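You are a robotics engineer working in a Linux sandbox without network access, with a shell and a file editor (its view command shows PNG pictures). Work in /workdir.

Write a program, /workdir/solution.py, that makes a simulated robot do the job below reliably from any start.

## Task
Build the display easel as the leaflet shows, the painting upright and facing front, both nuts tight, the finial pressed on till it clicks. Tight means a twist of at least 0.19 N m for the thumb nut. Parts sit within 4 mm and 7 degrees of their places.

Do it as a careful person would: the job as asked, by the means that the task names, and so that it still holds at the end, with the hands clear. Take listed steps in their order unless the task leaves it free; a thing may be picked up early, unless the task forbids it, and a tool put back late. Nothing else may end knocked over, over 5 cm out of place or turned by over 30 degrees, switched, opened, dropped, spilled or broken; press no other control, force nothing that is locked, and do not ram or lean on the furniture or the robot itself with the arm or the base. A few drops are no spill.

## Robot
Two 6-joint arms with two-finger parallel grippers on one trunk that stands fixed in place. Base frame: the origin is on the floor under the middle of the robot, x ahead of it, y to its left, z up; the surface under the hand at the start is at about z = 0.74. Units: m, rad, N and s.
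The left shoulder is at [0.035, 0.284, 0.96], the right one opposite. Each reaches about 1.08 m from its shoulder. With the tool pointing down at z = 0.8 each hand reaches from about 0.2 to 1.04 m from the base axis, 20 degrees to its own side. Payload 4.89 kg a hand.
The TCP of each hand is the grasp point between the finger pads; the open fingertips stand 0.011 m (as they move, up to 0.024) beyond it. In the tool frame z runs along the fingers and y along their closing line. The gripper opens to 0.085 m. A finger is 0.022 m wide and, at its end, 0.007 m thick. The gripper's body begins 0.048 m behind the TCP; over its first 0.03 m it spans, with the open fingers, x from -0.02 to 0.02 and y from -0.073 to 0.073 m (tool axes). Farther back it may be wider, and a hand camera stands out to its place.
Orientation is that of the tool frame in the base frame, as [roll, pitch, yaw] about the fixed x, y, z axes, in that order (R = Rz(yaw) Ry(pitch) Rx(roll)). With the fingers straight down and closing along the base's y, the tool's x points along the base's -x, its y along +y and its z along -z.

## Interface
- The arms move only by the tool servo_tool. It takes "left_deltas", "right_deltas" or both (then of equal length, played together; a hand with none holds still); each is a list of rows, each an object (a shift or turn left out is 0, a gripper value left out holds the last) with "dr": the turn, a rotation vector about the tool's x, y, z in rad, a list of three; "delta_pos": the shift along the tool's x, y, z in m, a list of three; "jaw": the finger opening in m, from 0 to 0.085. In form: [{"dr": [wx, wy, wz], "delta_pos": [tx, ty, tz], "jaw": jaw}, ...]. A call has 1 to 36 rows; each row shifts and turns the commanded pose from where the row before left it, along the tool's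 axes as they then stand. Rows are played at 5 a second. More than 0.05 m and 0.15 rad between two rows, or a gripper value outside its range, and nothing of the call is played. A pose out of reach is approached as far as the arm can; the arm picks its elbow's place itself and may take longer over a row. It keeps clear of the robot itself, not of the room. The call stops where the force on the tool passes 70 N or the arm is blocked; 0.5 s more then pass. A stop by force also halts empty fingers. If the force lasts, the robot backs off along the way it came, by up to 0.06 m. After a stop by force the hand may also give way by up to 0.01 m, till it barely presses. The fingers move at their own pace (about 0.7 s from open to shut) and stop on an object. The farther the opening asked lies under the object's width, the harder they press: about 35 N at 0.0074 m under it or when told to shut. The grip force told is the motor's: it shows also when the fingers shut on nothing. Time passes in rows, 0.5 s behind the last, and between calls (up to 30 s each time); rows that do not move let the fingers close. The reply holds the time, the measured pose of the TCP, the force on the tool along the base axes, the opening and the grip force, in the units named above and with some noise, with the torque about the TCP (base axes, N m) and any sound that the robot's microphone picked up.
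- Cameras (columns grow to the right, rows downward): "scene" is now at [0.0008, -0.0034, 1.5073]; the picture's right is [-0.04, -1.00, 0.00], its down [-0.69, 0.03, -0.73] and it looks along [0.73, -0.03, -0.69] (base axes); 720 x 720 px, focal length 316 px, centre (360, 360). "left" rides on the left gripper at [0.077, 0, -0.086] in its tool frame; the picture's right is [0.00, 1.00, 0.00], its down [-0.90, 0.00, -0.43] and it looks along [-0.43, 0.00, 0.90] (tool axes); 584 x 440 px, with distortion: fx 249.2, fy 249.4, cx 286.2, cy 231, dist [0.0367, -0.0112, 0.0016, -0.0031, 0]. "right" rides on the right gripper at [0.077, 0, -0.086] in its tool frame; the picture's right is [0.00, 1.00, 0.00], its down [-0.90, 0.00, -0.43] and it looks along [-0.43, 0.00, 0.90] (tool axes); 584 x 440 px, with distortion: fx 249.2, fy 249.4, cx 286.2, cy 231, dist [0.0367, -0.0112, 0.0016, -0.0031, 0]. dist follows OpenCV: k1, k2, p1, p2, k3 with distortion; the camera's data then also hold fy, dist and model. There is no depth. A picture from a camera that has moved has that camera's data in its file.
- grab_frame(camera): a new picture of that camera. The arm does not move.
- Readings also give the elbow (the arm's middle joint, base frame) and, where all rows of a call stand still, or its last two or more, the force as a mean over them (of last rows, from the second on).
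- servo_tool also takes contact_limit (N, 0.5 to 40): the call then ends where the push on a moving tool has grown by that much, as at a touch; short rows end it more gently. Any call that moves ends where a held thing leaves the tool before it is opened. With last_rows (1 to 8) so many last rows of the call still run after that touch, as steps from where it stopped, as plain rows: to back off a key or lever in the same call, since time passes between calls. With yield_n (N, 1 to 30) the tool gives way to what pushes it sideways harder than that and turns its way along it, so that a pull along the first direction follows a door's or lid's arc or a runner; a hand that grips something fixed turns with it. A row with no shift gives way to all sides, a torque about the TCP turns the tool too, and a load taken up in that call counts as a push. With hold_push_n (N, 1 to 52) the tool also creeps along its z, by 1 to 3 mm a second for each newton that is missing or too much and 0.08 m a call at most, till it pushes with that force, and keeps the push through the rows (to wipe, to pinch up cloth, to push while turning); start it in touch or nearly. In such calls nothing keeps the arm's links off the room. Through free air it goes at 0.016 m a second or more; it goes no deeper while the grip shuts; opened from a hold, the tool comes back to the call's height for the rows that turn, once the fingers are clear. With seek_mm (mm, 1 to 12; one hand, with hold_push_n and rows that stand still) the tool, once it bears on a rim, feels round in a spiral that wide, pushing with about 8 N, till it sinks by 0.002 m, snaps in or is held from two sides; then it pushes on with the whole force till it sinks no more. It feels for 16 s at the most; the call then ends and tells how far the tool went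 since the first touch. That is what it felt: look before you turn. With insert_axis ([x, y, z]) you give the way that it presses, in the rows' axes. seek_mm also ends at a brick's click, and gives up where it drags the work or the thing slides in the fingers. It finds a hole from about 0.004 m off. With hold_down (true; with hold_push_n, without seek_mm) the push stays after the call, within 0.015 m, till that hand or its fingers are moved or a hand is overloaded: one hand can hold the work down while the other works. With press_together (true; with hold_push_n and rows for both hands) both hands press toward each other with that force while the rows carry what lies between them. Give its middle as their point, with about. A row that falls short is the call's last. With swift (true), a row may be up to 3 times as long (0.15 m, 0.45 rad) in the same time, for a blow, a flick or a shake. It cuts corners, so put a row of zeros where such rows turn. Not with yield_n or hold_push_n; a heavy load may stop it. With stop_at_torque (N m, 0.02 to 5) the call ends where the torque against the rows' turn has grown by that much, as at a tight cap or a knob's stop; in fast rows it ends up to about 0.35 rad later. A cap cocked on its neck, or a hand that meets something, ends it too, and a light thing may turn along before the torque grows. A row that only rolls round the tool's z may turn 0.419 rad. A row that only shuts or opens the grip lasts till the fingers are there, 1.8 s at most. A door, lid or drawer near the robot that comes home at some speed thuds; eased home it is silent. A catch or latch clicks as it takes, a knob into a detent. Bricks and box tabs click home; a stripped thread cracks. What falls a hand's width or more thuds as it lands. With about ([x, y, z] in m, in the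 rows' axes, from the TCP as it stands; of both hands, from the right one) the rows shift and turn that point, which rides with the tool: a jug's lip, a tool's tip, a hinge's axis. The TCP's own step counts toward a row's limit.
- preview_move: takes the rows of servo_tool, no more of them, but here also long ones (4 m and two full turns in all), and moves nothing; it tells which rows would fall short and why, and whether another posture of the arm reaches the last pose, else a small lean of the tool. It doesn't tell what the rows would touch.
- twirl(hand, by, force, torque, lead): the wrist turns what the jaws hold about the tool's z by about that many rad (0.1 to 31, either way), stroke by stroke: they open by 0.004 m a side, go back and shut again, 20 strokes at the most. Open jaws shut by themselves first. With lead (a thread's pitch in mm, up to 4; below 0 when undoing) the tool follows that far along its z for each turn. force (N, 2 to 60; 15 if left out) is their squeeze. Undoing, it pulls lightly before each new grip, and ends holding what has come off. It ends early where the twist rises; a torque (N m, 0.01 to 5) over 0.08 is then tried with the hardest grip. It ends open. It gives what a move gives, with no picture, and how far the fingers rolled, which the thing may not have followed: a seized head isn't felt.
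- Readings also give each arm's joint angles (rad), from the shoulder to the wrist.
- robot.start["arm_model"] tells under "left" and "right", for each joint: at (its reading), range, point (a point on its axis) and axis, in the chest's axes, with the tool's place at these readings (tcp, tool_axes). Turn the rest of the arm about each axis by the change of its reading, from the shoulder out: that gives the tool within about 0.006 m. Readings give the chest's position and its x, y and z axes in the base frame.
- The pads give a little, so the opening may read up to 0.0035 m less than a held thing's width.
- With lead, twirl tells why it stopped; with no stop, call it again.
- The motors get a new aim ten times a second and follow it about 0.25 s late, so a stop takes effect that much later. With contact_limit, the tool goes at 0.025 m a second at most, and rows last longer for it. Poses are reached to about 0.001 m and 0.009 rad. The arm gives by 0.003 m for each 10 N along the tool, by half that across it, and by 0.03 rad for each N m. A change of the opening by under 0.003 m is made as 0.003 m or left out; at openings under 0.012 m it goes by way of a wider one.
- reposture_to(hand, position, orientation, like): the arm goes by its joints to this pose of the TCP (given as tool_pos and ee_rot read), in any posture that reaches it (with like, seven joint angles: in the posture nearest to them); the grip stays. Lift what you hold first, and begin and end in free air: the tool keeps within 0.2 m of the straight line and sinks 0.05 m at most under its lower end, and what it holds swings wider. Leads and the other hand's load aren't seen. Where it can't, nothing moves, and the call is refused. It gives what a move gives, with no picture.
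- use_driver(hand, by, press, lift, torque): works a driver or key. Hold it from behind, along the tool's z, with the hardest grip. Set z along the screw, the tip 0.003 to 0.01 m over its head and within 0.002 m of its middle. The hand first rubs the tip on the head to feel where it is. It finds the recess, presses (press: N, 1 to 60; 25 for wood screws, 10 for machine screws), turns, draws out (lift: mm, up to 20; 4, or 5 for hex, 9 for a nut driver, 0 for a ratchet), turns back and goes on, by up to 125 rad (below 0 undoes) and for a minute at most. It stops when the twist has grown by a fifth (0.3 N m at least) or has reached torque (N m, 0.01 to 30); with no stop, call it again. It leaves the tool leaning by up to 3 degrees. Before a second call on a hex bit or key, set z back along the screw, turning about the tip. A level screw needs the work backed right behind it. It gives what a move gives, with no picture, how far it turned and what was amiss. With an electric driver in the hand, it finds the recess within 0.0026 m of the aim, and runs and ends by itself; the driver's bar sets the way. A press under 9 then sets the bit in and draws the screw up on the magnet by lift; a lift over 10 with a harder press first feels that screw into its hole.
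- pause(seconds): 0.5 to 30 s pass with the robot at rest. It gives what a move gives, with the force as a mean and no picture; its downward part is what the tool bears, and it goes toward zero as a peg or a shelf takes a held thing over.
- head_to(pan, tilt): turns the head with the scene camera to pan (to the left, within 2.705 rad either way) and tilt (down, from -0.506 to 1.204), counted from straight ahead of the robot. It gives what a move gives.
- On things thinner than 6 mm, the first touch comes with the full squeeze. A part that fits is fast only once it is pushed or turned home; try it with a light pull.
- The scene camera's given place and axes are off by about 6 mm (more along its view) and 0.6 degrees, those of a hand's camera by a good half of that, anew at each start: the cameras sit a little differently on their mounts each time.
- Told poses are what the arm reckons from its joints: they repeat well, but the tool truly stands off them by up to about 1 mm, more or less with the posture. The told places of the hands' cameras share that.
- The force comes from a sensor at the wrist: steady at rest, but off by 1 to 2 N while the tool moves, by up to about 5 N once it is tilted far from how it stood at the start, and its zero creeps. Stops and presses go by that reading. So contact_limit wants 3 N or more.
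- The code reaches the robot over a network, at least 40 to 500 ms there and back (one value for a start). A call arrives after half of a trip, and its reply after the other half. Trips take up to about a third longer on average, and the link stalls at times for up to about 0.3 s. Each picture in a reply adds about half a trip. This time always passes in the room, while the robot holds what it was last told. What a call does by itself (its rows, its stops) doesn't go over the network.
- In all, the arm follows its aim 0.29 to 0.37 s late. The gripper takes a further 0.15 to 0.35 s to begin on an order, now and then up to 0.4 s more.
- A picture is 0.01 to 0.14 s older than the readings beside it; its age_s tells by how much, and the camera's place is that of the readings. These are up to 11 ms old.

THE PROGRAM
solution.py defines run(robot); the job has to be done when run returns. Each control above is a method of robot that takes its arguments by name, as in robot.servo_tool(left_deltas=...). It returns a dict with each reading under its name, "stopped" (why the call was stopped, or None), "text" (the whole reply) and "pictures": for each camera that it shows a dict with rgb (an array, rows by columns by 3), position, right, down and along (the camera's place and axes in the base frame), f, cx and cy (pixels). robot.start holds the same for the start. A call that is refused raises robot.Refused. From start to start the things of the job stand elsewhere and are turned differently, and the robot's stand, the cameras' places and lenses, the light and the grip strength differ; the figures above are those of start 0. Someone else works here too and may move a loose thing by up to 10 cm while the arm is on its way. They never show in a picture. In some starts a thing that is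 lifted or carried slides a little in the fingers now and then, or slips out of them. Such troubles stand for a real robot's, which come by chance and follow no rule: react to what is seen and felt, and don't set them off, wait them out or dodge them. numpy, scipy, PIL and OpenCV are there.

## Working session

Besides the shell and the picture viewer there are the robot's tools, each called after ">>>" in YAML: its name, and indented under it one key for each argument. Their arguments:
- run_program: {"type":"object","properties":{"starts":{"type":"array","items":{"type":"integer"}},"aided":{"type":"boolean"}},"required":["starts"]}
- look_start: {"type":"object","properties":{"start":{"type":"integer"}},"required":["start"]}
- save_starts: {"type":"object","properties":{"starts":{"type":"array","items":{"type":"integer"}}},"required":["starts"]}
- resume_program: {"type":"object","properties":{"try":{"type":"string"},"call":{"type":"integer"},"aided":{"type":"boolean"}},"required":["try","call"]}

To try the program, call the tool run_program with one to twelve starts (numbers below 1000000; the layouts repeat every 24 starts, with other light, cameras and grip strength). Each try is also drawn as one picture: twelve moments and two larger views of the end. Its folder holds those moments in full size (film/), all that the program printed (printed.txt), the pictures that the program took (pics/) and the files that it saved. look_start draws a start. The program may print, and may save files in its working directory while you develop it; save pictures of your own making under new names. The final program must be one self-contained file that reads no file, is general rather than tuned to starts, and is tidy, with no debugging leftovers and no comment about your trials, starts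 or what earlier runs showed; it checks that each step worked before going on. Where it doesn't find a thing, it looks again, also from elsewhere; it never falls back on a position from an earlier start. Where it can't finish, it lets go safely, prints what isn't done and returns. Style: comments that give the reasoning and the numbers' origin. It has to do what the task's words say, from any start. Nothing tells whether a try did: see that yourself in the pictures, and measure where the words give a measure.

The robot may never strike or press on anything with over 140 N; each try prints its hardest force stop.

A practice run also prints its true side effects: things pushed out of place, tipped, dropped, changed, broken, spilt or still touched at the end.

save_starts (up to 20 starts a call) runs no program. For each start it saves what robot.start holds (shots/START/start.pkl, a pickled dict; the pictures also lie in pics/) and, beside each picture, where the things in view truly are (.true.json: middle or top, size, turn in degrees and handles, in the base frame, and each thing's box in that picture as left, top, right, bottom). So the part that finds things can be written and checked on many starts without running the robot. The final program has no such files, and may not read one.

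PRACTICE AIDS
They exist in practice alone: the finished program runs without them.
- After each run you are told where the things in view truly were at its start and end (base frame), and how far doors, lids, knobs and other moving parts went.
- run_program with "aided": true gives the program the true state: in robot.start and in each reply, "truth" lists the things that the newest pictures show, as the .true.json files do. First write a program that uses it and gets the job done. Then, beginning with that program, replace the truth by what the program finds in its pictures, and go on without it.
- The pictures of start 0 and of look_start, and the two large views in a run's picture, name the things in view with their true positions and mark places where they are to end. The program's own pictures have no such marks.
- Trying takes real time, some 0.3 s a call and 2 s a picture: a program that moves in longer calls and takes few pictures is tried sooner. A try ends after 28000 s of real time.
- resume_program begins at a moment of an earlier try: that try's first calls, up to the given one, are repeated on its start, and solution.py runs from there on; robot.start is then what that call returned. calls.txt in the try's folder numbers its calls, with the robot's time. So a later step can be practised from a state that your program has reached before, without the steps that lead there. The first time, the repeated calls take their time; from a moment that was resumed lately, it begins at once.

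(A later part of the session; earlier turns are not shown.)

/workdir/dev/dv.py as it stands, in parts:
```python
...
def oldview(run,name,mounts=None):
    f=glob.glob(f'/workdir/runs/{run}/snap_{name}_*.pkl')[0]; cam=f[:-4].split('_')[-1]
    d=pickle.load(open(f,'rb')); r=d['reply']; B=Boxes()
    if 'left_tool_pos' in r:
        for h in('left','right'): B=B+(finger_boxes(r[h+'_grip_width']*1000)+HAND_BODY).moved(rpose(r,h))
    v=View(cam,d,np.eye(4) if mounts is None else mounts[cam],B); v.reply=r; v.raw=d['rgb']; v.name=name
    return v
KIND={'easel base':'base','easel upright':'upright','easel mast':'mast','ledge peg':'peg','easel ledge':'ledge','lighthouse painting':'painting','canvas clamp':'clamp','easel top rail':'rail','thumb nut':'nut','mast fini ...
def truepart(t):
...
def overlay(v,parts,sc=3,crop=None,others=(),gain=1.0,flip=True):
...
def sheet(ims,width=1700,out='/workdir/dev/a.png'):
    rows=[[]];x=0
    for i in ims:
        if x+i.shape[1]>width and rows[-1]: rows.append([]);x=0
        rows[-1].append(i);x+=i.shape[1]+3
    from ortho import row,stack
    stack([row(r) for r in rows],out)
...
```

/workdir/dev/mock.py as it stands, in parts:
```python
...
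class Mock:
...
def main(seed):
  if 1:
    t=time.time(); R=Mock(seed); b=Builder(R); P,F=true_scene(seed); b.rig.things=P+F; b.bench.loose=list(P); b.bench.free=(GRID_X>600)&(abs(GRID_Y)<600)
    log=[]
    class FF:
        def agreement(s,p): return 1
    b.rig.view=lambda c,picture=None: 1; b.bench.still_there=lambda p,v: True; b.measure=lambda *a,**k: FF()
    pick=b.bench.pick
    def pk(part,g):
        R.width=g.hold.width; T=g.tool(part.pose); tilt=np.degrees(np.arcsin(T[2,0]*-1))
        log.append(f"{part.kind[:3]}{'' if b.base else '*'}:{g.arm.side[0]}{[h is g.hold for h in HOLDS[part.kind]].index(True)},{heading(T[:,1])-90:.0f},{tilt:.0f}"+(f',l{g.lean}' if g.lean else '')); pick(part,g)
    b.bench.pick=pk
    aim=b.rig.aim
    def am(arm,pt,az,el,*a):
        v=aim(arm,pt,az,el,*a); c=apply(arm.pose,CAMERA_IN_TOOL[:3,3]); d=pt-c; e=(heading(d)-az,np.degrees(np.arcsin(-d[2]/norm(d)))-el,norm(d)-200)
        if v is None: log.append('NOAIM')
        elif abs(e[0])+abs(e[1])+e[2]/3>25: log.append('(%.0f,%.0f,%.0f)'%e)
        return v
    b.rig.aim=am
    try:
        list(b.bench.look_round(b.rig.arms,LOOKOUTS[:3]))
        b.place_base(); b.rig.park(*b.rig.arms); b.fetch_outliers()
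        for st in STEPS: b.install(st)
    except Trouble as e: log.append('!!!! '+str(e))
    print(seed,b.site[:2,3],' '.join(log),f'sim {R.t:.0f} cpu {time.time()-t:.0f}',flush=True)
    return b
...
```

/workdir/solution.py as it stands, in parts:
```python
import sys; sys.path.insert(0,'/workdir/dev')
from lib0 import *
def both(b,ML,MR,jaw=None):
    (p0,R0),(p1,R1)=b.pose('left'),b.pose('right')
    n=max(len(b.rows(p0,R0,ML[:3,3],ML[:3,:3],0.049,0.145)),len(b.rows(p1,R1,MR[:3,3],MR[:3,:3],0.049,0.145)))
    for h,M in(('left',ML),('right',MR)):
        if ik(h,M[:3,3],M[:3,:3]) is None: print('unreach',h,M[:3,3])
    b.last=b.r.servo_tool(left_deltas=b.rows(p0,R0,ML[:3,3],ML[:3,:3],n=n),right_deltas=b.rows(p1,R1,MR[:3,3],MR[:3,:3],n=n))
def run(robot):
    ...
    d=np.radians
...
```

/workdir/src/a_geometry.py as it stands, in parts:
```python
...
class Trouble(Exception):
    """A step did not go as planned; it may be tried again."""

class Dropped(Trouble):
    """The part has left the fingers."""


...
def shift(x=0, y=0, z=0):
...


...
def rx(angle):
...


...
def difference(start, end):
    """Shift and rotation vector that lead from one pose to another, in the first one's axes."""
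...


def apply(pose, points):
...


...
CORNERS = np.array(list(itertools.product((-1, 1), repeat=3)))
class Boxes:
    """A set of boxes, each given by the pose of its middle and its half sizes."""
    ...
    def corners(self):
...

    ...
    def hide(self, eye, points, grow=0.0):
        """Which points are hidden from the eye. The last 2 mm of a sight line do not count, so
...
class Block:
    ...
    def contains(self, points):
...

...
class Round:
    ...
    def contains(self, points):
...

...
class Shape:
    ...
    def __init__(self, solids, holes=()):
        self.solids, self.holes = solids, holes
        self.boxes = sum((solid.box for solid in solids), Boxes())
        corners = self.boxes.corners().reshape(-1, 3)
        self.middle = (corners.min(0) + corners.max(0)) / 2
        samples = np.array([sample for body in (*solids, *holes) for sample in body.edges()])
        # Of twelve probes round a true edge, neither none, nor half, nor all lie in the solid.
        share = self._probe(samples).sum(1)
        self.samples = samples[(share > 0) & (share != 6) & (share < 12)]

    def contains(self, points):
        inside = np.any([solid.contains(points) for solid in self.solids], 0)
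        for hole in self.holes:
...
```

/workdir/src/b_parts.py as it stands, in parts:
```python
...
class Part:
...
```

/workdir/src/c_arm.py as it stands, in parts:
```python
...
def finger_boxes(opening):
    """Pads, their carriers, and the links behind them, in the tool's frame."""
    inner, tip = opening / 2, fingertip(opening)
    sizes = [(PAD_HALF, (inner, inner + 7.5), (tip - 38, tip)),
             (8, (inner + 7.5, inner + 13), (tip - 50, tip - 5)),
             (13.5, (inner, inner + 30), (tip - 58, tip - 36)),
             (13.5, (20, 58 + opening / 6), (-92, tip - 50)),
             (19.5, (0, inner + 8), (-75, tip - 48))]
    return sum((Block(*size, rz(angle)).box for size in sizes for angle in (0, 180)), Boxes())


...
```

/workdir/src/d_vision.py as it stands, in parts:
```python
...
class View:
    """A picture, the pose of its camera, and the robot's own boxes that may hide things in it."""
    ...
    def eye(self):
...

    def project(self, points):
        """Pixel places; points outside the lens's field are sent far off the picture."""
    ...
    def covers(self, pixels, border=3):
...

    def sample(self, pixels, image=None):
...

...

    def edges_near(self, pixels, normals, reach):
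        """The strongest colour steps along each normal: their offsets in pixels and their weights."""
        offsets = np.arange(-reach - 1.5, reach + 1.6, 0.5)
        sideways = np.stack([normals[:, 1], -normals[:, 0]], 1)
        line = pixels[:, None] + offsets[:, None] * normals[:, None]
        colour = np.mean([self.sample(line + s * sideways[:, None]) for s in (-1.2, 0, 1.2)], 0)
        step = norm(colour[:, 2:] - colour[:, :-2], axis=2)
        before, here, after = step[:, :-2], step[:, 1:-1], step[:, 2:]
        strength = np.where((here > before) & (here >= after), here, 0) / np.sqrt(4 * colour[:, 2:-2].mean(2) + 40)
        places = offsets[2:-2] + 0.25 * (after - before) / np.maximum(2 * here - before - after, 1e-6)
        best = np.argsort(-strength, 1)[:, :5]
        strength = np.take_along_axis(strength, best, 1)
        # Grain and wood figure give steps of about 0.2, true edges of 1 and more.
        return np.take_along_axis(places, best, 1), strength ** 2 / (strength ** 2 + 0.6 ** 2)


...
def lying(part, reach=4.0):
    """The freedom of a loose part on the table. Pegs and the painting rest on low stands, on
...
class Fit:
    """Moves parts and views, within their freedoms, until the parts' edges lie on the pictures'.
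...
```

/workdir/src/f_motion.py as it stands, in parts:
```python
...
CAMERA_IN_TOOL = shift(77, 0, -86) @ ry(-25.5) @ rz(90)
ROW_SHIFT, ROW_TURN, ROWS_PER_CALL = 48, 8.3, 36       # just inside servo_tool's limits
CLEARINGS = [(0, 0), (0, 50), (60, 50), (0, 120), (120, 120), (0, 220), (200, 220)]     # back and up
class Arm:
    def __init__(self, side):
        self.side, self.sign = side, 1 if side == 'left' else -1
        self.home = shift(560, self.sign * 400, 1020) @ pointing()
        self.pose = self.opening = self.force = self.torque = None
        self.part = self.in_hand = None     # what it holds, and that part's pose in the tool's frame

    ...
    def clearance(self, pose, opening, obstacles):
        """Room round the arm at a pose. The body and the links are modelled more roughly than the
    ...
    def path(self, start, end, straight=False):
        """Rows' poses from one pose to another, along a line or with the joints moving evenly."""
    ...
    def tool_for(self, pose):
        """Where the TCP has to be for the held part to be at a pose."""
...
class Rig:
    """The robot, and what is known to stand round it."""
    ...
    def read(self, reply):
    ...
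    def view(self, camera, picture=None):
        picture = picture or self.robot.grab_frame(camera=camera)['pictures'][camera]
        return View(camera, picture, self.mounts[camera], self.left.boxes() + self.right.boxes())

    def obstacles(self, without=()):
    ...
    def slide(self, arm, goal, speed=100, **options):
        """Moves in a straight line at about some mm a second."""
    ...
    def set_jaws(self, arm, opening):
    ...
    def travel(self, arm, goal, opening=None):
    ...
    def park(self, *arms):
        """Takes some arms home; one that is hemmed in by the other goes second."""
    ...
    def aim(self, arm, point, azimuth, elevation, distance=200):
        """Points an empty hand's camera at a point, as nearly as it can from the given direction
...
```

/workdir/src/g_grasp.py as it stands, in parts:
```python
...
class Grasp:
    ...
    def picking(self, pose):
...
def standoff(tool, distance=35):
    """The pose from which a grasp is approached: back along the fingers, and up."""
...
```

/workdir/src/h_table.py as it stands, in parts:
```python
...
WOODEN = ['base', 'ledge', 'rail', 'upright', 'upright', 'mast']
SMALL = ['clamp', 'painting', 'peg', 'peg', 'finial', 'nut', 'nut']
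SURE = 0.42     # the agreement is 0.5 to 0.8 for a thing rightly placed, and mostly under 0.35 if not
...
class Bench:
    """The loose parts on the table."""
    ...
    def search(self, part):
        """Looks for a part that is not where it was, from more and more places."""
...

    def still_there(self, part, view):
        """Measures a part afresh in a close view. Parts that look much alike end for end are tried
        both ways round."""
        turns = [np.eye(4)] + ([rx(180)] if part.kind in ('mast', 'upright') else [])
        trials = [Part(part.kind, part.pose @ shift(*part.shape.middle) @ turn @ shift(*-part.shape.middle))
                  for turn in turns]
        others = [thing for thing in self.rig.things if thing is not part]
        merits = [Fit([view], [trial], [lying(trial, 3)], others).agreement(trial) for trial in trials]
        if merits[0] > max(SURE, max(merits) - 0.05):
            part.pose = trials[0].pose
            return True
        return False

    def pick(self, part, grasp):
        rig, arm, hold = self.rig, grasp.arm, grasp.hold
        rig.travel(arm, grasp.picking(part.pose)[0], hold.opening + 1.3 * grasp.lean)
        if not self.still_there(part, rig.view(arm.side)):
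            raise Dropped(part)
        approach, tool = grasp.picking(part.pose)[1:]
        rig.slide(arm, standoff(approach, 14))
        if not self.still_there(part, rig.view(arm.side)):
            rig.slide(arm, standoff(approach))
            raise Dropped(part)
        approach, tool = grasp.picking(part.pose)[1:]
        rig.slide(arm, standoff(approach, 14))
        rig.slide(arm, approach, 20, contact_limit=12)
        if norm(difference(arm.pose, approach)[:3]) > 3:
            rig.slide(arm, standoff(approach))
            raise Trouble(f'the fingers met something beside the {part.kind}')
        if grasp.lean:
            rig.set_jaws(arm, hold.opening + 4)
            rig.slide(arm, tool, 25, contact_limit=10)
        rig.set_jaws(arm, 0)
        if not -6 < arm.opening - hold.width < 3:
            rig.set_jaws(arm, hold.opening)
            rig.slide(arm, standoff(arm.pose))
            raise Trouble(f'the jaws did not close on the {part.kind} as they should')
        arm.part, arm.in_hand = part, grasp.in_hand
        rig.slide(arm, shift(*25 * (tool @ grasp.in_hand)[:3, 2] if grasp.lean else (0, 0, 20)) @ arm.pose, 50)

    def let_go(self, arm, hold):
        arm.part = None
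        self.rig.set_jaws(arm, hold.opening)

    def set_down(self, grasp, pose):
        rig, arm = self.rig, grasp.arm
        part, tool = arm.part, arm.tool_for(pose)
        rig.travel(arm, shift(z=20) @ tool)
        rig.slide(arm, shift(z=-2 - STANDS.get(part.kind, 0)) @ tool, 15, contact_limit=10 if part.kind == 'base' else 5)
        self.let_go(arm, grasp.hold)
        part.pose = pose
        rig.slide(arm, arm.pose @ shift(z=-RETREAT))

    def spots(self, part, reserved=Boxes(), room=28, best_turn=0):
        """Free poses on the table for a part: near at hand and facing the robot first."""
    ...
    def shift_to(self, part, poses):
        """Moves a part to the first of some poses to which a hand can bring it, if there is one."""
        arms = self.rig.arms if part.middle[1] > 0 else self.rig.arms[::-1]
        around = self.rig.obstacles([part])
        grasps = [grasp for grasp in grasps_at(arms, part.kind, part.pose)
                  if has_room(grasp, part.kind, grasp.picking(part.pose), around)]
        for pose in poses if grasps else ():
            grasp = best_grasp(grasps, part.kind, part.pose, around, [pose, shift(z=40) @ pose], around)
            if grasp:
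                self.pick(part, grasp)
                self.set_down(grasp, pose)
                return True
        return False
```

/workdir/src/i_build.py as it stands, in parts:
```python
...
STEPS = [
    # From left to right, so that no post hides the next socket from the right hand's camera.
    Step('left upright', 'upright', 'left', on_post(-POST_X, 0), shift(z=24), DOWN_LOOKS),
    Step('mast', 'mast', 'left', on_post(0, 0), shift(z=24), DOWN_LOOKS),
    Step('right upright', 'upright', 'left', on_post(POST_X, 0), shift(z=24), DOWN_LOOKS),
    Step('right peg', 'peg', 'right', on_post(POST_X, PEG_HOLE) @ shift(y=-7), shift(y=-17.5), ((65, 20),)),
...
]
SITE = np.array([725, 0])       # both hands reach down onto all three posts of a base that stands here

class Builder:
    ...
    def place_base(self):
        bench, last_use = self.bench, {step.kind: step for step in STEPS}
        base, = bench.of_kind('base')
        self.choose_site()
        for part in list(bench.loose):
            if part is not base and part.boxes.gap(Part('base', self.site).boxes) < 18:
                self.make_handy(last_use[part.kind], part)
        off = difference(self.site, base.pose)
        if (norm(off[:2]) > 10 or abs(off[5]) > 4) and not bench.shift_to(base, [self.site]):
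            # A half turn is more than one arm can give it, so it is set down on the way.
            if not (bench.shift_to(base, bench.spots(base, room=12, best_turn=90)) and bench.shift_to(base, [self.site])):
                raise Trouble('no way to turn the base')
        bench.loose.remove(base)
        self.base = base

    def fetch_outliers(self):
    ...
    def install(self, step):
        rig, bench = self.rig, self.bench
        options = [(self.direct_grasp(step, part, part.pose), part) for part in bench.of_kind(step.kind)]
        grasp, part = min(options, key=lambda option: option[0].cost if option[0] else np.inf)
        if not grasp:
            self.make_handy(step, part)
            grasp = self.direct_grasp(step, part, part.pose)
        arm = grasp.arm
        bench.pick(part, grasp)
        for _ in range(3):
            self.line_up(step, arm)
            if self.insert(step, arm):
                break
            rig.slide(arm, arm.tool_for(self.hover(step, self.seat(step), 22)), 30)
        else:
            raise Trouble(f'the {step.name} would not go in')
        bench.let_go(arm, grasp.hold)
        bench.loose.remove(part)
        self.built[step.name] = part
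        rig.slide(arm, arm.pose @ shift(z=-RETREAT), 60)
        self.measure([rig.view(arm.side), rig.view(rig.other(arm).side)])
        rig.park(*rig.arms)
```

```bash
cd /workdir; cat > src/k_run.py <<'E'

    # -- The whole job ---------------------------------------------------------------------------

    def recover(self, trouble):
        """Frees the hands after a trouble, and looks for what has gone astray."""
        for arm in self.rig.arms:
            if arm.part:
                self.bench.put_away(arm, Part('base', self.site).boxes)
        self.rig.park(*self.rig.arms)
        if isinstance(trouble, Astray):
            self.bench.search(trouble.part)

    def attempt(self, action, *arguments):
        trouble = None
        for _ in range(ATTEMPTS):
            try:
                if trouble:
                    self.recover(trouble)
                return action(*arguments)
            except Trouble as latest:
                print(f'Trouble: {latest}')
                trouble = latest
        raise trouble

    def build(self):
        self.attempt(self.bench.survey)
        self.attempt(self.place_base)
        self.attempt(self.fetch_outliers)
        for step in STEPS:
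            self.attempt(self.install, step)


def run(robot):
    builder = Builder(robot)
    try:
        builder.build()
    except Trouble:
        print('Not done: ' + ', '.join(step.name for step in STEPS if step.name not in builder.built))
E
python - <<'E'
s=open('src/a_geometry.py').read()
s=s.replace('''class Dropped(Trouble):
    """The part has left the fingers."""
''','''class Astray(Trouble):
    """A part has left the fingers, or is not where it was last seen."""

    def __init__(self, part):
        super().__init__(f'the {part.kind} is not where it should be')
        self.part = part
''')
open('src/a_geometry.py','w').write(s)
for f in ('f_motion','h_table'):
    s=open(f'src/{f}.py').read().replace('Dropped','Astray'); open(f'src/{f}.py','w').write(s)
s=open('src/f_motion.py').read()
s=s.replace("""        self.part = self.in_hand = None     # what it holds, and that part's pose in the tool's frame""",
"""        self.part = self.grasp = None       # what it holds, and how
        self.in_hand = None                 # that part's pose in the tool's frame""")
open('src/f_motion.py','w').write(s)
s=open('src/h_table.py').read()
s=s.replace("arm.part, arm.in_hand = part, grasp.in_hand","arm.part, arm.grasp, arm.in_hand = part, grasp, grasp.in_hand")
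s=s.replace('''    def let_go(self, arm, hold):
        arm.part = None
        self.rig.set_jaws(arm, hold.opening)

    def set_down(self, grasp, pose):
        rig, arm = self.rig, grasp.arm
        part, tool = arm.part, arm.tool_for(pose)''','''    def let_go(self, arm):
        arm.part = None
        self.rig.set_jaws(arm, arm.grasp.hold.opening)

    def set_down(self, arm, pose):
        rig, part, tool = self.rig, arm.part, arm.tool_for(pose)''')
s=s.replace("self.let_go(arm, grasp.hold)","self.let_go(arm)").replace("self.set_down(grasp, pose)","self.set_down(grasp.arm, pose)")
s+='''
    def put_away(self, arm, reserved):
        """Lays what an arm holds back on the table."""
        around = self.rig.obstacles([arm.part])
        for pose in self.spots(arm.part, reserved):
            for alike in ALIKE.get(arm.part.kind, FLAT):
                tool = arm.tool_for(pose @ alike)
                if min(arm.clearance(tool @ shift(z=-back), arm.grasp.hold.opening, around) for back in (0, RETREAT)) > 0:
                    return self.set_down(arm, pose @ alike)
        raise Trouble(f'no place to put the {arm.part.kind} down')
'''
open('src/h_table.py','w').write(s)
s=open('src/i_build.py').read()
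s=s.replace("bench.let_go(arm, grasp.hold)","bench.let_go(arm)")
s=s.replace("""SITE = np.array""","""ATTEMPTS = 5
SITE = np.array""")
s=s.replace("""        bench.loose.remove(base)
        self.base = base
""","""        self.rig.park(*self.rig.arms)
        views = [self.rig.aim(arm, base.middle, -arm.sign * 60, 45, 260) for arm in self.rig.arms]
        self.rig.park(*self.rig.arms)
        if Fit(list(filter(None, views)), [base], [lying(base, 3)], self.rig.things).agreement(base) < SURE:
            raise Astray(base)
        bench.loose.remove(base)
        self.base = base
""")
open('src/i_build.py','w').write(s)
E
cat > dev/z_dev.py <<'E'


# ======================= DEV HOOKS =======================
import pickle, os, sys, time, functools
np.set_printoptions(precision=1, suppress=True, linewidth=200)
CFG = {}
exec(open('/workdir/dev/cfg.py').read(), CFG)
class Stop(Exception): pass
class Counting:
    def __init__(s, robot, n): s.r, s.n, s.last, s.t, s.truth, s.start, s.Refused, s.reply = robot, n, n, 0, robot.start.get('truth'), robot.start, robot.Refused, robot.start
    def __getattr__(s, name):
        f = getattr(s.r, name)
        def call(**k):
            s.n += 1; r = f(**k)
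            if 'left_tool_pos' in r: s.last = s.n; s.t = r['time_s']; s.reply = r
            if r.get('truth'): s.truth = r['truth']
            snd = [l for l in r['text'].split('\n') if 'sound' in l.lower() or 'heard' in l.lower()]
            if snd: log('SOUND', snd)
            if name not in ('servo_tool', 'grab_frame'): log(name, {a: b for a, b in r.items() if not a.startswith(('left_', 'right_', 'chest', 'head', 'text', 'truth', 'pictures', 'time')) and 'joints allow' not in a})
            elif r.get('stopped') and 'as was asked' not in r['stopped']: log('STOP', r['stopped'][:110])
            return r
        return call
R = None
def log(*a): print(f'[{R.n}]', *a, flush=True)
KIND={'easel base':'base','easel upright':'upright','easel mast':'mast','ledge peg':'peg','easel ledge':'ledge','lighthouse painting':'painting','canvas clamp':'clamp','easel top rail':'rail','thumb nut':'nut','mast finial':'finial'}
def terr(p):
    c = [t for t in R.truth or [] if KIND.get(t['name']) == p.kind]
    if not c: return ''
    t = min(c, key=lambda t: norm(np.array(t['centre']) * 1000 - p.middle))
    return f"e{np.round(p.middle - np.array(t['centre']) * 1000).astype(int).tolist()}".replace(' ', '')
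_view = Rig.view
def view(self, camera, picture=None):
    picture = picture or self.robot.grab_frame(camera=camera)['pictures'][camera]
    v = _view(self, camera, picture); v.n = R.n; v.raw = np.asarray(picture['rgb'])
    pickle.dump(dict(camera=camera, picture={k: (cv2.imencode('.png', v.raw)[1] if k == 'rgb' else x) for k, x in picture.items()}, mount=self.mounts[camera], boxes=(v.robot_boxes.poses, v.robot_boxes.halves),
        things=[(t.kind, t.pose) for t in self.things], arms=[(a.pose, a.opening, a.part and self.things.index(a.part)) for a in self.arms]), open(f'v{R.n:03d}{camera[0]}.pkl', 'wb'))
    return v
Rig.view = view
_measure = Builder.measure
def measure(self, views, arm=None, *a, **k):
    before = arm and arm.in_hand; b0 = self.base.pose
    fit = _measure(self, views, arm, *a, **k)
    pickle.dump(dict(views=[(f'v{v.n:03d}{v.camera[0]}', v.pose) for v in views], things=[(t.kind, t.pose) for t in self.things], held=arm and self.things.index(arm.part)), open(f'm{R.n:03d}.pkl', 'wb'))
    if CFG.get('VERBOSE', 1):
        p = arm.part if arm else list(self.built.values())[-1] if self.built else self.base
        log(' meas', p.kind, f'{fit.agreement(p):.2f}', terr(p), 'hand', difference(before, arm.in_hand) if arm else '', 'base', difference(b0, self.base.pose)[[0, 1, 5]], f'{fit.agreement(self.base):.2f}')
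    return fit
Builder.measure = measure
_push = Builder.push
def push(self, arm, goal, *a, **k):
    f0 = arm.force; r = _push(self, arm, goal, *a, **k)
    if CFG.get('VERBOSE', 1): log(' push', f'short {r:.1f}', 'dF', arm.force - f0)
    return r
Builder.push = push
_pick = Bench.pick
def pick(self, part, grasp):
    T = grasp.tool(part.pose); p0 = part.middle
    log('pick', part.kind, grasp.arm.side, [h is grasp.hold for h in HOLDS[part.kind]].index(True), p0.round(), 'z', T[:3, 2], f'lean {grasp.lean}' if grasp.lean else '', f't={R.t:.0f}')
    _pick(self, part, grasp)
    if CFG.get('VERBOSE', 1): log(' held', f'{grasp.arm.opening:.1f}')
Bench.pick = pick
def save(b, name):
    T = b.rig.things
    pickle.dump(dict(call=R.last, things=[(t.kind, t.pose) for t in T], loose=[T.index(p) for p in b.bench.loose], built={k: T.index(p) for k, p in b.built.items()}, base=b.base and T.index(b.base),
        site=b.site, free=b.bench.free, mounts=b.rig.mounts, extra={k: v for k, v in vars(b).items() if k not in ('rig', 'bench', 'base', 'site', 'built')}), open(f's_{name}.pkl', 'wb'))
    log('== done', name, 'call', R.last, f't={R.t:.0f}')
def load(b, d):
    T = b.rig.things = [Part(*t) for t in d['things']]
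    b.bench.loose = [T[i] for i in d['loose']]; b.built = {k: T[i] for k, i in d['built'].items()}
    b.base = None if d['base'] is None else T[d['base']]; b.site = d['site']; b.bench.free = d['free']; b.rig.mounts = d['mounts']; vars(b).update(d.get('extra', {}))
_attempt = Builder.attempt
SKIP = [None]
def attempt(self, action, *a):
    name = (a[0].name if a else action.__name__).replace(' ', '')
    if SKIP[0]:
        if SKIP[0] == name: SKIP[0] = None
        return
    _attempt(self, action, *a)
    if name == 'survey' and R.start.get('truth'):
        log('survey', [(p.kind, terr(p)) for p in self.bench.loose if terr(p) and max(map(abs, eval(terr(p)[1:]))) > 2])
    save(self, name)
    if name == CFG.get('STOP'): raise Stop
Builder.attempt = attempt
_init = Builder.__init__
def init(self, robot):
    _init(self, robot)
    if CFG.get('RESUME'):
        load(self, pickle.load(open('/workdir/runs/%s/s_%s.pkl' % CFG['RESUME'], 'rb'))); SKIP[0] = CFG['RESUME'][1]
Builder.__init__ = init
ATTEMPTS = CFG.get('ATTEMPTS', ATTEMPTS)
if CFG.get('PATCH'): exec(CFG['PATCH'])
_run = run
def run(robot):
    global R
    R = Counting(robot, pickle.load(open('/workdir/runs/%s/s_%s.pkl' % CFG['RESUME'], 'rb'))['call'] if CFG.get('RESUME') else 0)
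    t = time.process_time()
    try: _run(R)
    except Stop: pass
    log(f'end t={R.t:.0f} cpu={time.process_time() - t:.0f}')
E
cat > dev/mk.sh <<'E'
#!/bin/bash
# mk.sh [final | 'CFG python']
cd /workdir
if [ "$1" = final ]; then cat src/[a-y]_*.py > solution.py; else echo -e "$1" > dev/cfg.py; cat src/[a-y]_*.py dev/z_dev.py > solution.py; fi
python -m py_compile solution.py && wc -l solution.py
E
chmod +x dev/mk.sh; dev/mk.sh "STOP='leftpeg'\nATTEMPTS=3"; cd dev; sed -i 's/b.bench.still_there=lambda p,v: True;/b.bench.still_there=lambda p,v: True; import dv; dv.Fit=lambda *a,**k: FF();/' mock.py; python mock.py 6
```

```text
1592 solution.pyTraceback (most recent call last):
  File "/workdir/dev/mock.py", line 1, in <module>
    from dv import *
  File "/workdir/dev/dv.py", line 4, in <module>
    for _f in sorted(glob.glob('/workdir/src/[a-y]_*.py')): exec(compile(open(_f).read(),_f,'exec'))
                                                                 ~~~~~~~^^^^^^^^^^^^^^^^^^^^^^^^^^^
  File "/workdir/src/k_run.py", line 4
    def recover(self, trouble):
IndentationError: unexpected indent
```

```bash
cd /workdir/dev; export OMP_NUM_THREADS=1 OPENBLAS_NUM_THREADS=1; sed -i "s|^for _f in sorted.*|exec(compile(''.join(open(_f).read() for _f in sorted(glob.glob('/workdir/src/[a-y]_*.py'))),'/workdir/solution.py','exec'))|" dv.py; python mock.py 6
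```

```text
6 [725. -10.] bas*:r0,-21,35 upr:l0,2,-6 mas:l0,4,-12 upr:l0,3,-6 peg:r0,-36,30 peg:r0,-36,30 led:r0,-100,0 pai:r1,-257,0,l8 cla:r0,86,10 rai:r1,-89,0 nut:l0,-8,0 nut:l3,7,0 fin:l2,20,10 sim 623 cpu 23
```

>>> run_program:
  starts: [6,4]
  aided: true

```text
start 6: the program crashed; ended at 196 s after 65 calls; force stops 0; side effects: hf upright is still touched; picture: runs/012_start6/film.png
truly, at the start (base frame, m): easel base middle [0.81, -0.02, 0.756], turned 159.0 degrees; easel upright middle [0.848, 0.15, 0.747], turned -87.0 degrees; easel upright middle [0.846, 0.201, 0.747], turned -88.0 degrees; easel mast middle [0.762, 0.254, 0.747], turned -86.0 degrees; ledge peg middle [0.922, -0.377, 0.751], turned -126.0 degrees; ledge peg middle [0.894, -0.416, 0.751], turned -126.0 degrees; easel ledge middle [0.694, -0.301, 0.751], turned 80.0 degrees; lighthouse painting middle [0.965, -0.238, 0.797], turned -77.0 degrees; canvas clamp middle [0.874, -0.244, 0.752], turned -4.0 degrees; easel top rail middle [0.803, -0.29, 0.746], turned -89.0 degrees; thumb nut middle [0.667, 0.347, 0.747], turned -158.0 degrees; thumb nut middle [0.866, 0.348, 0.747], turned -98.0 degrees; mast finial middle [0.99, 0.355, 0.754], turned 20.0 degrees; peg rest middle [0.904, -0.394, 0.745], turned -126.0 degrees; canvas holder middle [0.965, -0.238, 0.752], turned -77.0 degrees
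truly, at the end (base frame, m): easel base middle [0.726, -0.009, 0.756], turned -90.0 degrees; easel upright middle [0.848, 0.15, 0.747], turned -87.0 degrees; easel upright middle [0.752, 0.077, 0.905], turned -90.0 degrees; easel mast middle [0.762, 0.254, 0.747], turned -86.0 degrees; easel ledge middle [0.694, -0.301, 0.751], turned 80.0 degrees; lighthouse painting middle [0.965, -0.238, 0.797], turned -77.0 degrees; canvas clamp middle [0.874, -0.244, 0.752], turned -4.0 degrees; easel top rail middle [0.803, -0.29, 0.746], turned -89.0 degrees; thumb nut middle [0.667, 0.347, 0.747], turned -158.0 degrees; thumb nut middle [0.866, 0.348, 0.747], turned -98.0 degrees; mast finial middle [0.99, 0.355, 0.754], turned 20.0 degrees; canvas holder middle [0.965, -0.238, 0.752], turned -77.0 degrees; display easel leaflet middle [1.169, -0.04, 0.873], turned -104.0 degrees
[14] survey []
[14] == done survey call 14 t=36
[14] pick base right 0 [810. -20. 756.] z [ 0.5 -0.2 -0.8]  t=36
[22]  held 42.8
[23] STOP stopped in row 14 (right hand): the held thing left the tool; the commanded pose is now the measured one
Trouble: the base is not where it should be
[32] pick base right 0 [784.  -8. 756.] z [ 0.6 -0.  -0.8]  t=107
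[40]  held 42.8
[51] == done place_base call 51 t=161
[51] == done fetch_outliers call 51 t=161
[51] pick upright left 0 [845. 201. 747.] z [-0.2 -0.  -1. ]  t=161
[59]  held 20.2
Traceback (most recent call last):
  File "solution.py", line 1590, in run
    try: _run(R)
         ~~~~^^^
  File "solution.py", line 1491, in run
    builder.build()
    ~~~~~~~~~~~~~^^
  File "solution.py", line 1485, in build
    self.attempt(self.install, step)
    ~~~~~~~~~~~~^^^^^^^^^^^^^^^^^^^^
  File "solution.py", line 1571, in attempt
    _attempt(self, action, *a)
    ~~~~~~~~^^^^^^^^^^^^^^^^^^
  File "solution.py", line 1474, in attempt
    return action(*arguments)
  File "solution.py", line 1444, in install
    self.line_up(step, arm)
    ~~~~~~~~~~~~^^^^^^^^^^^
  File "solution.py", line 1407, in line_up
    fit = self.measure(views, arm)
  File "solution.py", line 1536, in measure
    pickle.dump(dict(views=[(f'v{v.n:03d}{v.camera[0]}', v.pose) for v in views], things=[(t.kind, t.pose) for t in self.things], held=arm and self.things.index(arm.part)), open(f'm{R.n:03d}.pkl', 'wb'))
                                                                                                                    ^^^^^^^^^^^
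AttributeError: 'Builder' object has no attribute 'things'

start 4: the program crashed; ended at 141 s after 49 calls; force stops 0; side effects: hf upright is still touched; picture: runs/012_start4/film.png
truly, at the start (base frame, m): easel base middle [0.808, -0.054, 0.756], turned 20.0 degrees; easel upright middle [0.777, 0.099, 0.747], turned -98.0 degrees; easel upright middle [0.862, 0.209, 0.747], turned -88.0 degrees; easel mast middle [0.835, 0.265, 0.747], turned -88.0 degrees; ledge peg middle [0.893, -0.363, 0.751], turned -128.0 degrees; ledge peg middle [0.864, -0.401, 0.751], turned -128.0 degrees; easel ledge middle [0.706, -0.463, 0.751], turned 89.0 degrees; lighthouse painting middle [0.968, -0.265, 0.797], turned -80.0 degrees; canvas clamp middle [0.703, -0.28, 0.752], turned -111.0 degrees; easel top rail middle [0.775, -0.334, 0.746], turned -91.0 degrees; thumb nut middle [0.789, 0.356, 0.747], turned -141.0 degrees; thumb nut middle [0.855, 0.309, 0.747], turned -96.0 degrees; mast finial middle [0.973, 0.345, 0.754], turned -124.0 degrees; peg rest middle [0.875, -0.38, 0.745], turned -128.0 degrees; canvas holder middle [0.968, -0.265, 0.752], turned -80.0 degrees
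truly, at the end (base frame, m): easel base middle [0.706, -0.049, 0.756], turned -90.0 degrees; easel upright middle [0.732, 0.037, 0.904], turned -91.0 degrees; easel upright middle [0.862, 0.209, 0.747], turned -88.0 degrees; easel mast middle [0.835, 0.265, 0.747], turned -88.0 degrees; lighthouse painting middle [0.968, -0.265, 0.797], turned -80.0 degrees; canvas clamp middle [0.703, -0.28, 0.752], turned -111.0 degrees; easel top rail middle [0.775, -0.334, 0.746], turned -91.0 degrees; thumb nut middle [0.789, 0.356, 0.747], turned -141.0 degrees; thumb nut middle [0.855, 0.309, 0.747], turned -96.0 degrees; mast finial middle [0.973, 0.345, 0.754], turned -124.0 degrees; canvas holder middle [0.968, -0.265, 0.752], turned -80.0 degrees; display easel leaflet middle [1.163, -0.124, 0.873], turned -82.0 degrees
[14] survey [('painting', 'e[3,1,-1]')]
[14] == done survey call 14 t=32
[14] pick base right 0 [808. -53. 756.] z [ 0.5  0.2 -0.8]  t=32
[22]  held 42.8
[34] == done place_base call 34 t=109
[34] == done fetch_outliers call 34 t=109
[34] pick upright left 0 [777.  99. 747.] z [-0.2  0.  -1. ]  t=109
[42]  held 19.9
Traceback (most recent call last):
  File "solution.py", line 1590, in run
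    try: _run(R)
         ~~~~^^^
  File "solution.py", line 1491, in run
    builder.build()
    ~~~~~~~~~~~~~^^
  File "solution.py", line 1485, in build
    self.attempt(self.install, step)
    ~~~~~~~~~~~~^^^^^^^^^^^^^^^^^^^^
  File "solution.py", line 1571, in attempt
    _attempt(self, action, *a)
    ~~~~~~~~^^^^^^^^^^^^^^^^^^
  File "solution.py", line 1474, in attempt
    return action(*arguments)
  File "solution.py", line 1444, in install
    self.line_up(step, arm)
    ~~~~~~~~~~~~^^^^^^^^^^^
  File "solution.py", line 1407, in line_up
    fit = self.measure(views, arm)
  File "solution.py", line 1536, in measure
    pickle.dump(dict(views=[(f'v{v.n:03d}{v.camera[0]}', v.pose) for v in views], things=[(t.kind, t.pose) for t in self.things], held=arm and self.things.index(arm.part)), open(f'm{R.n:03d}.pkl', 'wb'))
                                                                                                                    ^^^^^^^^^^^
AttributeError: 'Builder' object has no attribute 'things'
```

```bash
cd /workdir; python - <<'E'
s=open('dev/z_dev.py').read()
s=s.replace("""v.pose) for v in views], things=[(t.kind, t.pose) for t in self.things], held=arm and self.things.index(arm.part))""","""v.pose) for v in views], things=[(t.kind, t.pose) for t in self.rig.things], held=arm and self.rig.things.index(arm.part))""")
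open('dev/z_dev.py','w').write(s)
E
cat >> dev/dv.py <<'E'
def loadv(run,name):
    if isinstance(name,int): name=os.path.basename(glob.glob(f'/workdir/runs/{run}/v{name:03d}?.pkl')[0])[:-4]
    d=pickle.load(open(f'/workdir/runs/{run}/{name}.pkl','rb')); p=d['picture']; p['rgb']=cv2.imdecode(p['rgb'],1)
    v=View(d['camera'],p,d['mount'],Boxes(*d['boxes'])); v.raw=p['rgb']; v.things=[Part(*t) for t in d['things']]; v.arms=d['arms']; v.name=name
    return v
def loadm(run,n):
    d=pickle.load(open(f'/workdir/runs/{run}/m{n:03d}.pkl','rb')); T=[Part(*t) for t in d['things']]; V=[]
    for name,pose in d['views']:
        v=loadv(run,name); v.pose=pose; V.append(v)
    return V,T,(T[d['held']] if d['held'] is not None else None)
def label(im,t):
    cv2.putText(im,str(t),(4,18),cv2.FONT_HERSHEY_SIMPLEX,0.6,(255,255,255),2); return im
def showm(run,ns,sc=1.0,w=None,gain=1.0,width=1760,pt=None):
    ims=[]
    for n in ns:
        V,T,H=loadm(run,n)
        for v in V: ims.append(label(overlay(v,T,sc,None if w is None else around(v,H.pose[:3,3] if pt is None else pt,w),gain=gain),f'{n} {v.name}'))
    sheet(ims,width)
def showv(run,ns,sc=1.0,w=None,gain=1.0,width=1760,pt=None,ov=False):
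    ims=[]
    for n in ns:
        v=loadv(run,n); ims.append(label(overlay(v,v.things if ov else [],sc,None if w is None else around(v,pt,w),gain=gain),v.name))
    sheet(ims,width)
E
dev/mk.sh "STOP='ledge'\nATTEMPTS=2\nRESUME=('012_start4','fetch_outliers')"
```

```text
1592 solution.py
```

>>> resume_program:
  try: "runs/012_start4"
  call: 34
  aided: true

```text
start 4: the program ran to its end; ended at 184 s after 44 calls; force stops 0; side effects: none; picture: runs/013_start4/film.png
truly, at the start (base frame, m): easel base middle [0.808, -0.054, 0.756], turned 20.0 degrees; easel upright middle [0.777, 0.099, 0.747], turned -98.0 degrees; easel upright middle [0.862, 0.209, 0.747], turned -88.0 degrees; easel mast middle [0.835, 0.265, 0.747], turned -88.0 degrees; ledge peg middle [0.893, -0.363, 0.751], turned -128.0 degrees; ledge peg middle [0.864, -0.401, 0.751], turned -128.0 degrees; easel ledge middle [0.706, -0.463, 0.751], turned 89.0 degrees; lighthouse painting middle [0.968, -0.265, 0.797], turned -80.0 degrees; canvas clamp middle [0.703, -0.28, 0.752], turned -111.0 degrees; easel top rail middle [0.775, -0.334, 0.746], turned -91.0 degrees; thumb nut middle [0.789, 0.356, 0.747], turned -141.0 degrees; thumb nut middle [0.855, 0.309, 0.747], turned -96.0 degrees; mast finial middle [0.973, 0.345, 0.754], turned -124.0 degrees; peg rest middle [0.875, -0.38, 0.745], turned -128.0 degrees; canvas holder middle [0.968, -0.265, 0.752], turned -80.0 degrees
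truly, at the end (base frame, m): easel base middle [0.706, -0.049, 0.756], turned -90.0 degrees; easel upright middle [0.731, 0.036, 0.858], turned -90.0 degrees; easel upright middle [0.862, 0.209, 0.747], turned -88.0 degrees; easel mast middle [0.918, 0.251, 0.747], turned -87.0 degrees; ledge peg middle [0.893, -0.363, 0.751], turned -128.0 degrees; ledge peg middle [0.864, -0.401, 0.751], turned -128.0 degrees; easel ledge middle [0.706, -0.463, 0.751], turned 89.0 degrees; lighthouse painting middle [0.968, -0.265, 0.797], turned -80.0 degrees; canvas clamp middle [0.703, -0.28, 0.752], turned -111.0 degrees; easel top rail middle [0.775, -0.334, 0.746], turned -91.0 degrees; thumb nut middle [0.789, 0.356, 0.747], turned -141.0 degrees; thumb nut middle [0.855, 0.309, 0.747], turned -96.0 degrees; mast finial middle [0.973, 0.345, 0.754], turned -124.0 degrees; peg rest middle [0.875, -0.38, 0.745], turned -128.0 degrees
[34] pick upright left 0 [777.  99. 747.] z [-0.2  0.  -1. ]  t=0
[42]  held 19.9
[49]  meas upright 0.67 e[0,1,1] hand [-0.1  0.9  0.  -0.2 -0.1 -0.3] base [ 0.5 -0.6  0.1] 0.65
[55]  meas upright 0.69 e[0,0,0] hand [-0.1  0.5 -0.3  0.1  0.  -0. ] base [-0.1  0.   0. ] 0.59
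[61]  meas upright 0.70 e[0,1,0] hand [-0.3  0.1  0.1 -0.   0.1 -0. ] base [-0.   0.1  0. ] 0.66
[62]  push short 2.5 dF [ 0.1 -0.1  6. ]
[66]  meas upright 0.62 e[0,0,0] hand  base [-0.1 -0.5 -0.1] 0.63
[68] == done leftupright call 68 t=166
[68] pick mast left 2 [835. 265. 747.] z [-0.2 -0.  -1. ]  t=166
Trouble: the fingers met something beside the mast
[76] pick mast left 2 [835. 273. 747.] z [-0.2 -0.  -1. ]  t=180
Trouble: the mast is not where it should be
Not done: mast, right upright, right peg, left peg, ledge, painting, clamp, rail, left nut, right nut, finial
[78] end t=184 cpu=4
```

```bash
cd /workdir/dev; export OMP_NUM_THREADS=1 OPENBLAS_NUM_THREADS=1; ls ../runs/013_start4/*.pkl | xargs -n1 basename | tr '\n' ' '; python -c "
from dv import *
showv('013_start4',[70,72,78],1.0,ov=True)"
```

```text
m049.pkl m055.pkl m061.pkl m066.pkl s_leftupright.pkl v036l.pkl v038l.pkl v045l.pkl v047r.pkl v049r.pkl v054l.pkl v055r.pkl v060l.pkl v061r.pkl v065l.pkl v066r.pkl v070l.pkl v072l.pkl v078l.pkl 
```

View /workdir/dev/a.png

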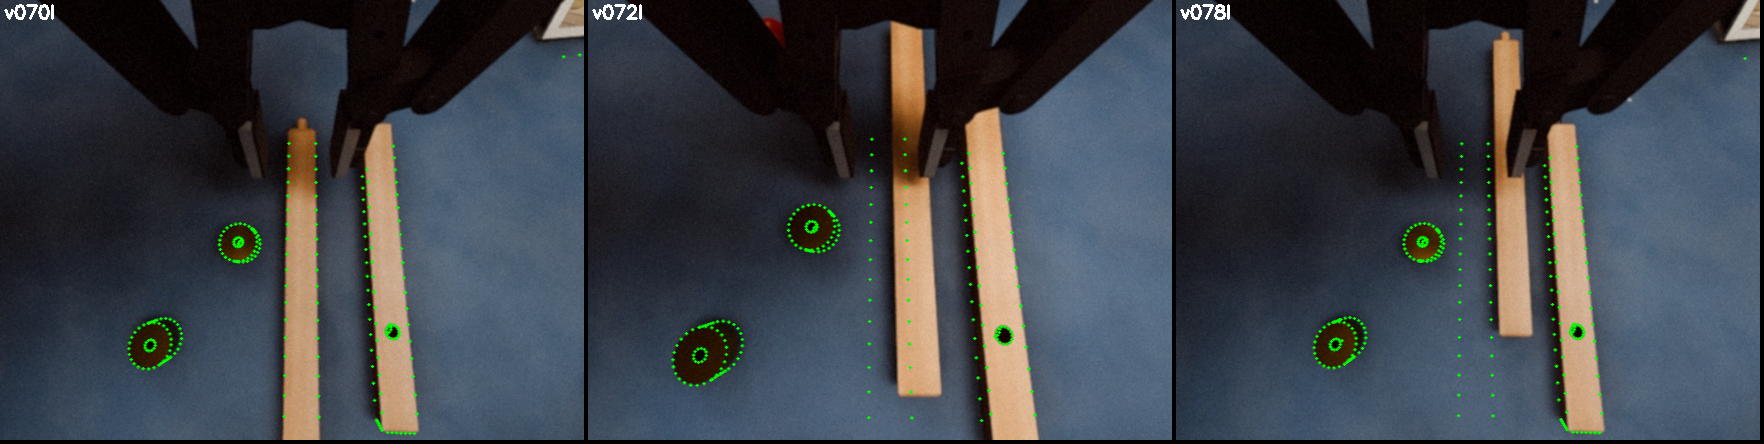

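```bash
cd /workdir; python - <<'E'
s=open('src/c_arm.py').read()
s=s.replace("(19.5, (0, inner + 8), (-75, tip - 48))","(19.5, (min(inner, 17) - 3, inner + 8), (-75, tip - 48))")
open('src/c_arm.py','w').write(s)
s=open('src/a_geometry.py').read()
s=s.replace("""        self.samples = samples[(share > 0) & (share != 6) & (share < 12)]
""","""        self.samples = samples[(share > 0) & (share != 6) & (share < 12)]
        scattered = np.random.default_rng(0).uniform(corners.min(0), corners.max(0), (400, 3))
        self.inside = scattered[self.contains(scattered[:, None] + CORNERS).all(1)]
""")
open('src/a_geometry.py','w').write(s)
s=open('src/d_vision.py').read()
s=s.replace('''    def edges_near(self''','''    def filled(self, part):
        """The share of a part's place that shows wood, brass or red, and not the blue table."""
        points = apply(part.pose, part.shape.inside)
        pixels = self.project(points)
        seen = self.covers(pixels) & ~self.robot_boxes.hide(self.eye, points, grow=1.5)
        red, _, blue = self.sample(pixels[None])[0, seen].T
        return (red > 1.1 * blue).mean() if seen.any() else 0

    def edges_near(self''')
open('src/d_vision.py','w').write(s)
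s=open('src/h_table.py').read()
a=s.index("    def still_there"); b=s.index("        if grasp.lean:\n")
s=s[:a]+'''    def still_there(self, part, view, reach):
        """Measures a part afresh in a close view; it may have moved by about the reach. Posts look
        much alike end for end, so they are also tried the other way round."""
        turns = [np.eye(4)] + ([rx(180)] if part.kind in ('mast', 'upright') else [])
        trials = [Part(part.kind, part.pose @ shift(*part.shape.middle) @ turn @ shift(*-part.shape.middle))
                  for turn in turns]
        others = [thing for thing in self.rig.things if thing is not part]
        merits = [Fit([view], [trial], [lying(trial, reach)], others).agreement(trial) for trial in trials]
        if (merits[0] < max(SURE, max(merits) - 0.05) or norm(trials[0].middle - part.middle) > 3 * reach
                or part.kind != 'painting' and view.filled(trials[0]) < 0.9):
            return False
        part.pose = trials[0].pose
        return True

    def pick(self, part, grasp):
        """Closes in on a part by stages, with a look at each: it may be moved at the last moment."""
        rig, arm, hold = self.rig, grasp.arm, grasp.hold
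        rig.travel(arm, standoff(grasp.approach(part.pose)), hold.opening + 1.3 * grasp.lean)
        for distance, reach in ((14, 3), (0, 1.5), (None, 1.5)):
            seen = self.still_there(part, rig.view(arm.side), reach)
            approach, tool = grasp.picking(part.pose)[1:]
            if seen and distance == 0:
                rig.slide(arm, standoff(approach, 13))
                rig.slide(arm, approach, 20, contact_limit=12)
                seen = norm(difference(arm.pose, approach)[:3]) < 3
            elif seen and distance:
                rig.slide(arm, standoff(approach, distance))
            if not seen:
                rig.slide(arm, standoff(approach))
                raise Astray(part)
'''+s[b:]
s=s.replace("""            raise Trouble(f'the jaws did not close on the {part.kind} as they should')""","""            raise Astray(part)""")
open('src/h_table.py','w').write(s)
s=open('dev/z_dev.py').read()
s=s.replace("def save(b, name):","""_still = Bench.still_there
def still_there(self, part, view, reach):
    t = Part(part.kind, part.pose); a = Fit([view], [t], [lying(t, reach)], [x for x in self.rig.things if x is not part]).agreement(t); d = t.middle - part.middle
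    r = _still(self, part, view, reach)
    if not r or CFG.get('VERBOSE', 1) > 1 or a < 0.5 or view.filled(t) < 0.95 and part.kind != 'painting': log(' look', r, f'{a:.2f} fill {view.filled(t):.2f}', d)
    return r
Bench.still_there = still_there
def save(b, name):""").replace("robot, n, n, 0, robot.start","robot, n, n, robot.start['time_s'], robot.start")
open('dev/z_dev.py','w').write(s)
E
sed -i 's/still_there=lambda p,v:/still_there=lambda p,v,r:/' dev/mock.py
dev/mk.sh "STOP='ledge'\nATTEMPTS=2\nVERBOSE=2\nRESUME=('013_start4','leftupright')"
```

```text
1610 solution.py
```

>>> resume_program:
  try: "runs/013_start4"
  call: 68
  aided: true

```text
start 4: the program ran to its end; ended at 446 s after 170 calls; force stops 0; side effects: none; picture: runs/014_start4/film.png
truly, at the start (base frame, m): easel base middle [0.808, -0.054, 0.756], turned 20.0 degrees; easel upright middle [0.777, 0.099, 0.747], turned -98.0 degrees; easel upright middle [0.862, 0.209, 0.747], turned -88.0 degrees; easel mast middle [0.835, 0.265, 0.747], turned -88.0 degrees; ledge peg middle [0.893, -0.363, 0.751], turned -128.0 degrees; ledge peg middle [0.864, -0.401, 0.751], turned -128.0 degrees; easel ledge middle [0.706, -0.463, 0.751], turned 89.0 degrees; lighthouse painting middle [0.968, -0.265, 0.797], turned -80.0 degrees; canvas clamp middle [0.703, -0.28, 0.752], turned -111.0 degrees; easel top rail middle [0.775, -0.334, 0.746], turned -91.0 degrees; thumb nut middle [0.789, 0.356, 0.747], turned -141.0 degrees; thumb nut middle [0.855, 0.309, 0.747], turned -96.0 degrees; mast finial middle [0.973, 0.345, 0.754], turned -124.0 degrees; peg rest middle [0.875, -0.38, 0.745], turned -128.0 degrees; canvas holder middle [0.968, -0.265, 0.752], turned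 -80.0 degrees
truly, at the end (base frame, m): easel base middle [0.706, -0.049, 0.756], turned -90.0 degrees; easel upright middle [0.731, 0.036, 0.858], turned -90.0 degrees; easel upright middle [0.73, -0.134, 0.858], turned -90.0 degrees; easel mast middle [0.731, -0.049, 0.867], turned -90.0 degrees; ledge peg middle [0.894, -0.362, 0.751], turned -128.0 degrees; ledge peg middle [0.706, -0.134, 0.798], turned -90.0 degrees; easel ledge middle [0.706, -0.463, 0.751], turned 89.0 degrees; lighthouse painting middle [0.968, -0.265, 0.797], turned -80.0 degrees; canvas clamp middle [0.703, -0.28, 0.752], turned -111.0 degrees; easel top rail middle [0.775, -0.334, 0.746], turned -91.0 degrees; thumb nut middle [0.789, 0.356, 0.747], turned -141.0 degrees; thumb nut middle [0.855, 0.309, 0.747], turned -96.0 degrees; mast finial middle [0.973, 0.345, 0.754], turned -124.0 degrees; peg rest middle [0.876, -0.379, 0.745], turned -128.0 degrees
1 0. ]
[89]  look True 0.61 fill 1.00 [ 0.  -0.1  0. ]
[91]  held 19.9
[98]  meas mast 0.69 e[0,0,2] hand [-0.4 -0.5  0.4  0.   0.1 -0.8] base [0.1 0.  0.1] 0.65
[104]  meas mast 0.68 e[0,0,2] hand [ 0.  -0.3 -0.1  0.  -0.   0.1] base [ 0.1 -0.1  0. ] 0.68
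[110]  meas mast 0.68 e[-1,0,2] hand [ 0.1  0.  -0.4  0.1 -0.   0. ] base [-0.2  0.1 -0. ] 0.70
[116]  meas mast 0.69 e[-1,0,1] hand [-0.3  0.   0.2 -0.   0.1  0.1] base [ 0.2 -0.   0. ] 0.68
[119]  meas mast 0.65 e[-1,0,1] hand [ 0.1 -0.   0.  -0.  -0.1  0. ] base [ 0. -0.  0.] 0.69
[120]  push short 2.9 dF [-1.2  0.2  6.7]
[124]  meas mast 0.64 e[-1,0,1] hand  base [-0.2  0.3 -0. ] 0.68
[126] == done mast call 126 t=261
[126] pick upright left 0 [862. 210. 747.] z [-0.1 -0.  -1. ]  t=261
[128]  look True 0.63 fill 1.00 [-0.1  0.6  0. ]
[130]  look True 0.63 fill 1.00 [ 0.1 -0.1  0. ]
[133]  look True 0.68 fill 1.00 [0.2 0.1 0. ]
[135]  held 19.9
[142]  meas upright 0.66 e[-1,0,1] hand [-0.3 -1.   0.9 -0.3  0.  -0.5] base [-0.1  0.1 -0.1] 0.64
[148]  meas upright 0.65 e[0,0,1] hand [-0.   0.6  0.   0.2  0.  -0. ] base [-0.2  0.1  0. ] 0.63
[154]  meas upright 0.59 e[0,0,1] hand [-0.1 -0.1 -0.  -0.1  0.  -0. ] base [ 0.1  0.  -0. ] 0.62
[158]  meas upright 0.61 e[0,1,1] hand [ 0.1  0.1 -0.   0.  -0.  -0.1] base [-0.2 -0.  -0. ] 0.66
[159]  push short 2.9 dF [0.4 0.  7.1]
[163]  meas upright 0.59 e[0,0,0] hand  base [0.4 0.2 0.1] 0.69
[165] == done rightupright call 165 t=322
[165] pick peg right 0 [ 864. -401.  751.] z [ 0.4 -0.3 -0.9]  t=322
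[167]  look True 0.56 fill 1.00 [-0.2  0.6  0.5]
[169]  look True 0.50 fill 1.00 [-0.  -0.3 -0.4]
[172]  look True 0.46 fill 1.00 [-0.   0.2  0.4]
[174]  held 15.6
[178]  meas peg 0.64 e[0,1,0] hand [-0.6 -0.5  1.6  0.3  0.1  0.4] base [0.2 0.1 0. ] 0.60
[184]  meas peg 0.64 e[0,0,0] hand [-0.   0.7 -0.1  0.1 -0.   0.1] base [-0.3 -0.1 -0. ] 0.62
[190]  meas peg 0.64 e[1,0,0] hand [-0.1  0.1 -0.3 -0.1  0.   0.1] base [-0.  -0.1 -0. ] 0.63
[191]  push short 1.1 dF [-2.1  0.   0.2]
[195]  meas peg 0.60 e[0,0,1] hand  base [0.  0.2 0. ] 0.64
[197] == done rightpeg call 197 t=368
[197] pick peg right 0 [ 894. -363.  751.] z [ 0.4 -0.3 -0.9]  t=368
[199]  look True 0.50 fill 1.00 [1.  1.3 0.3]
[201]  look True 0.48 fill 1.00 [ 0.2 -0.6 -0.3]
[204]  look False 0.40 fill 1.00 [-0.1  0.3  0.5]
Trouble: the peg is not where it should be
Trouble: the peg is nowhere to be seen
Not done: left peg, ledge, painting, clamp, rail, left nut, right nut, finial
[238] end t=446 cpu=21
```

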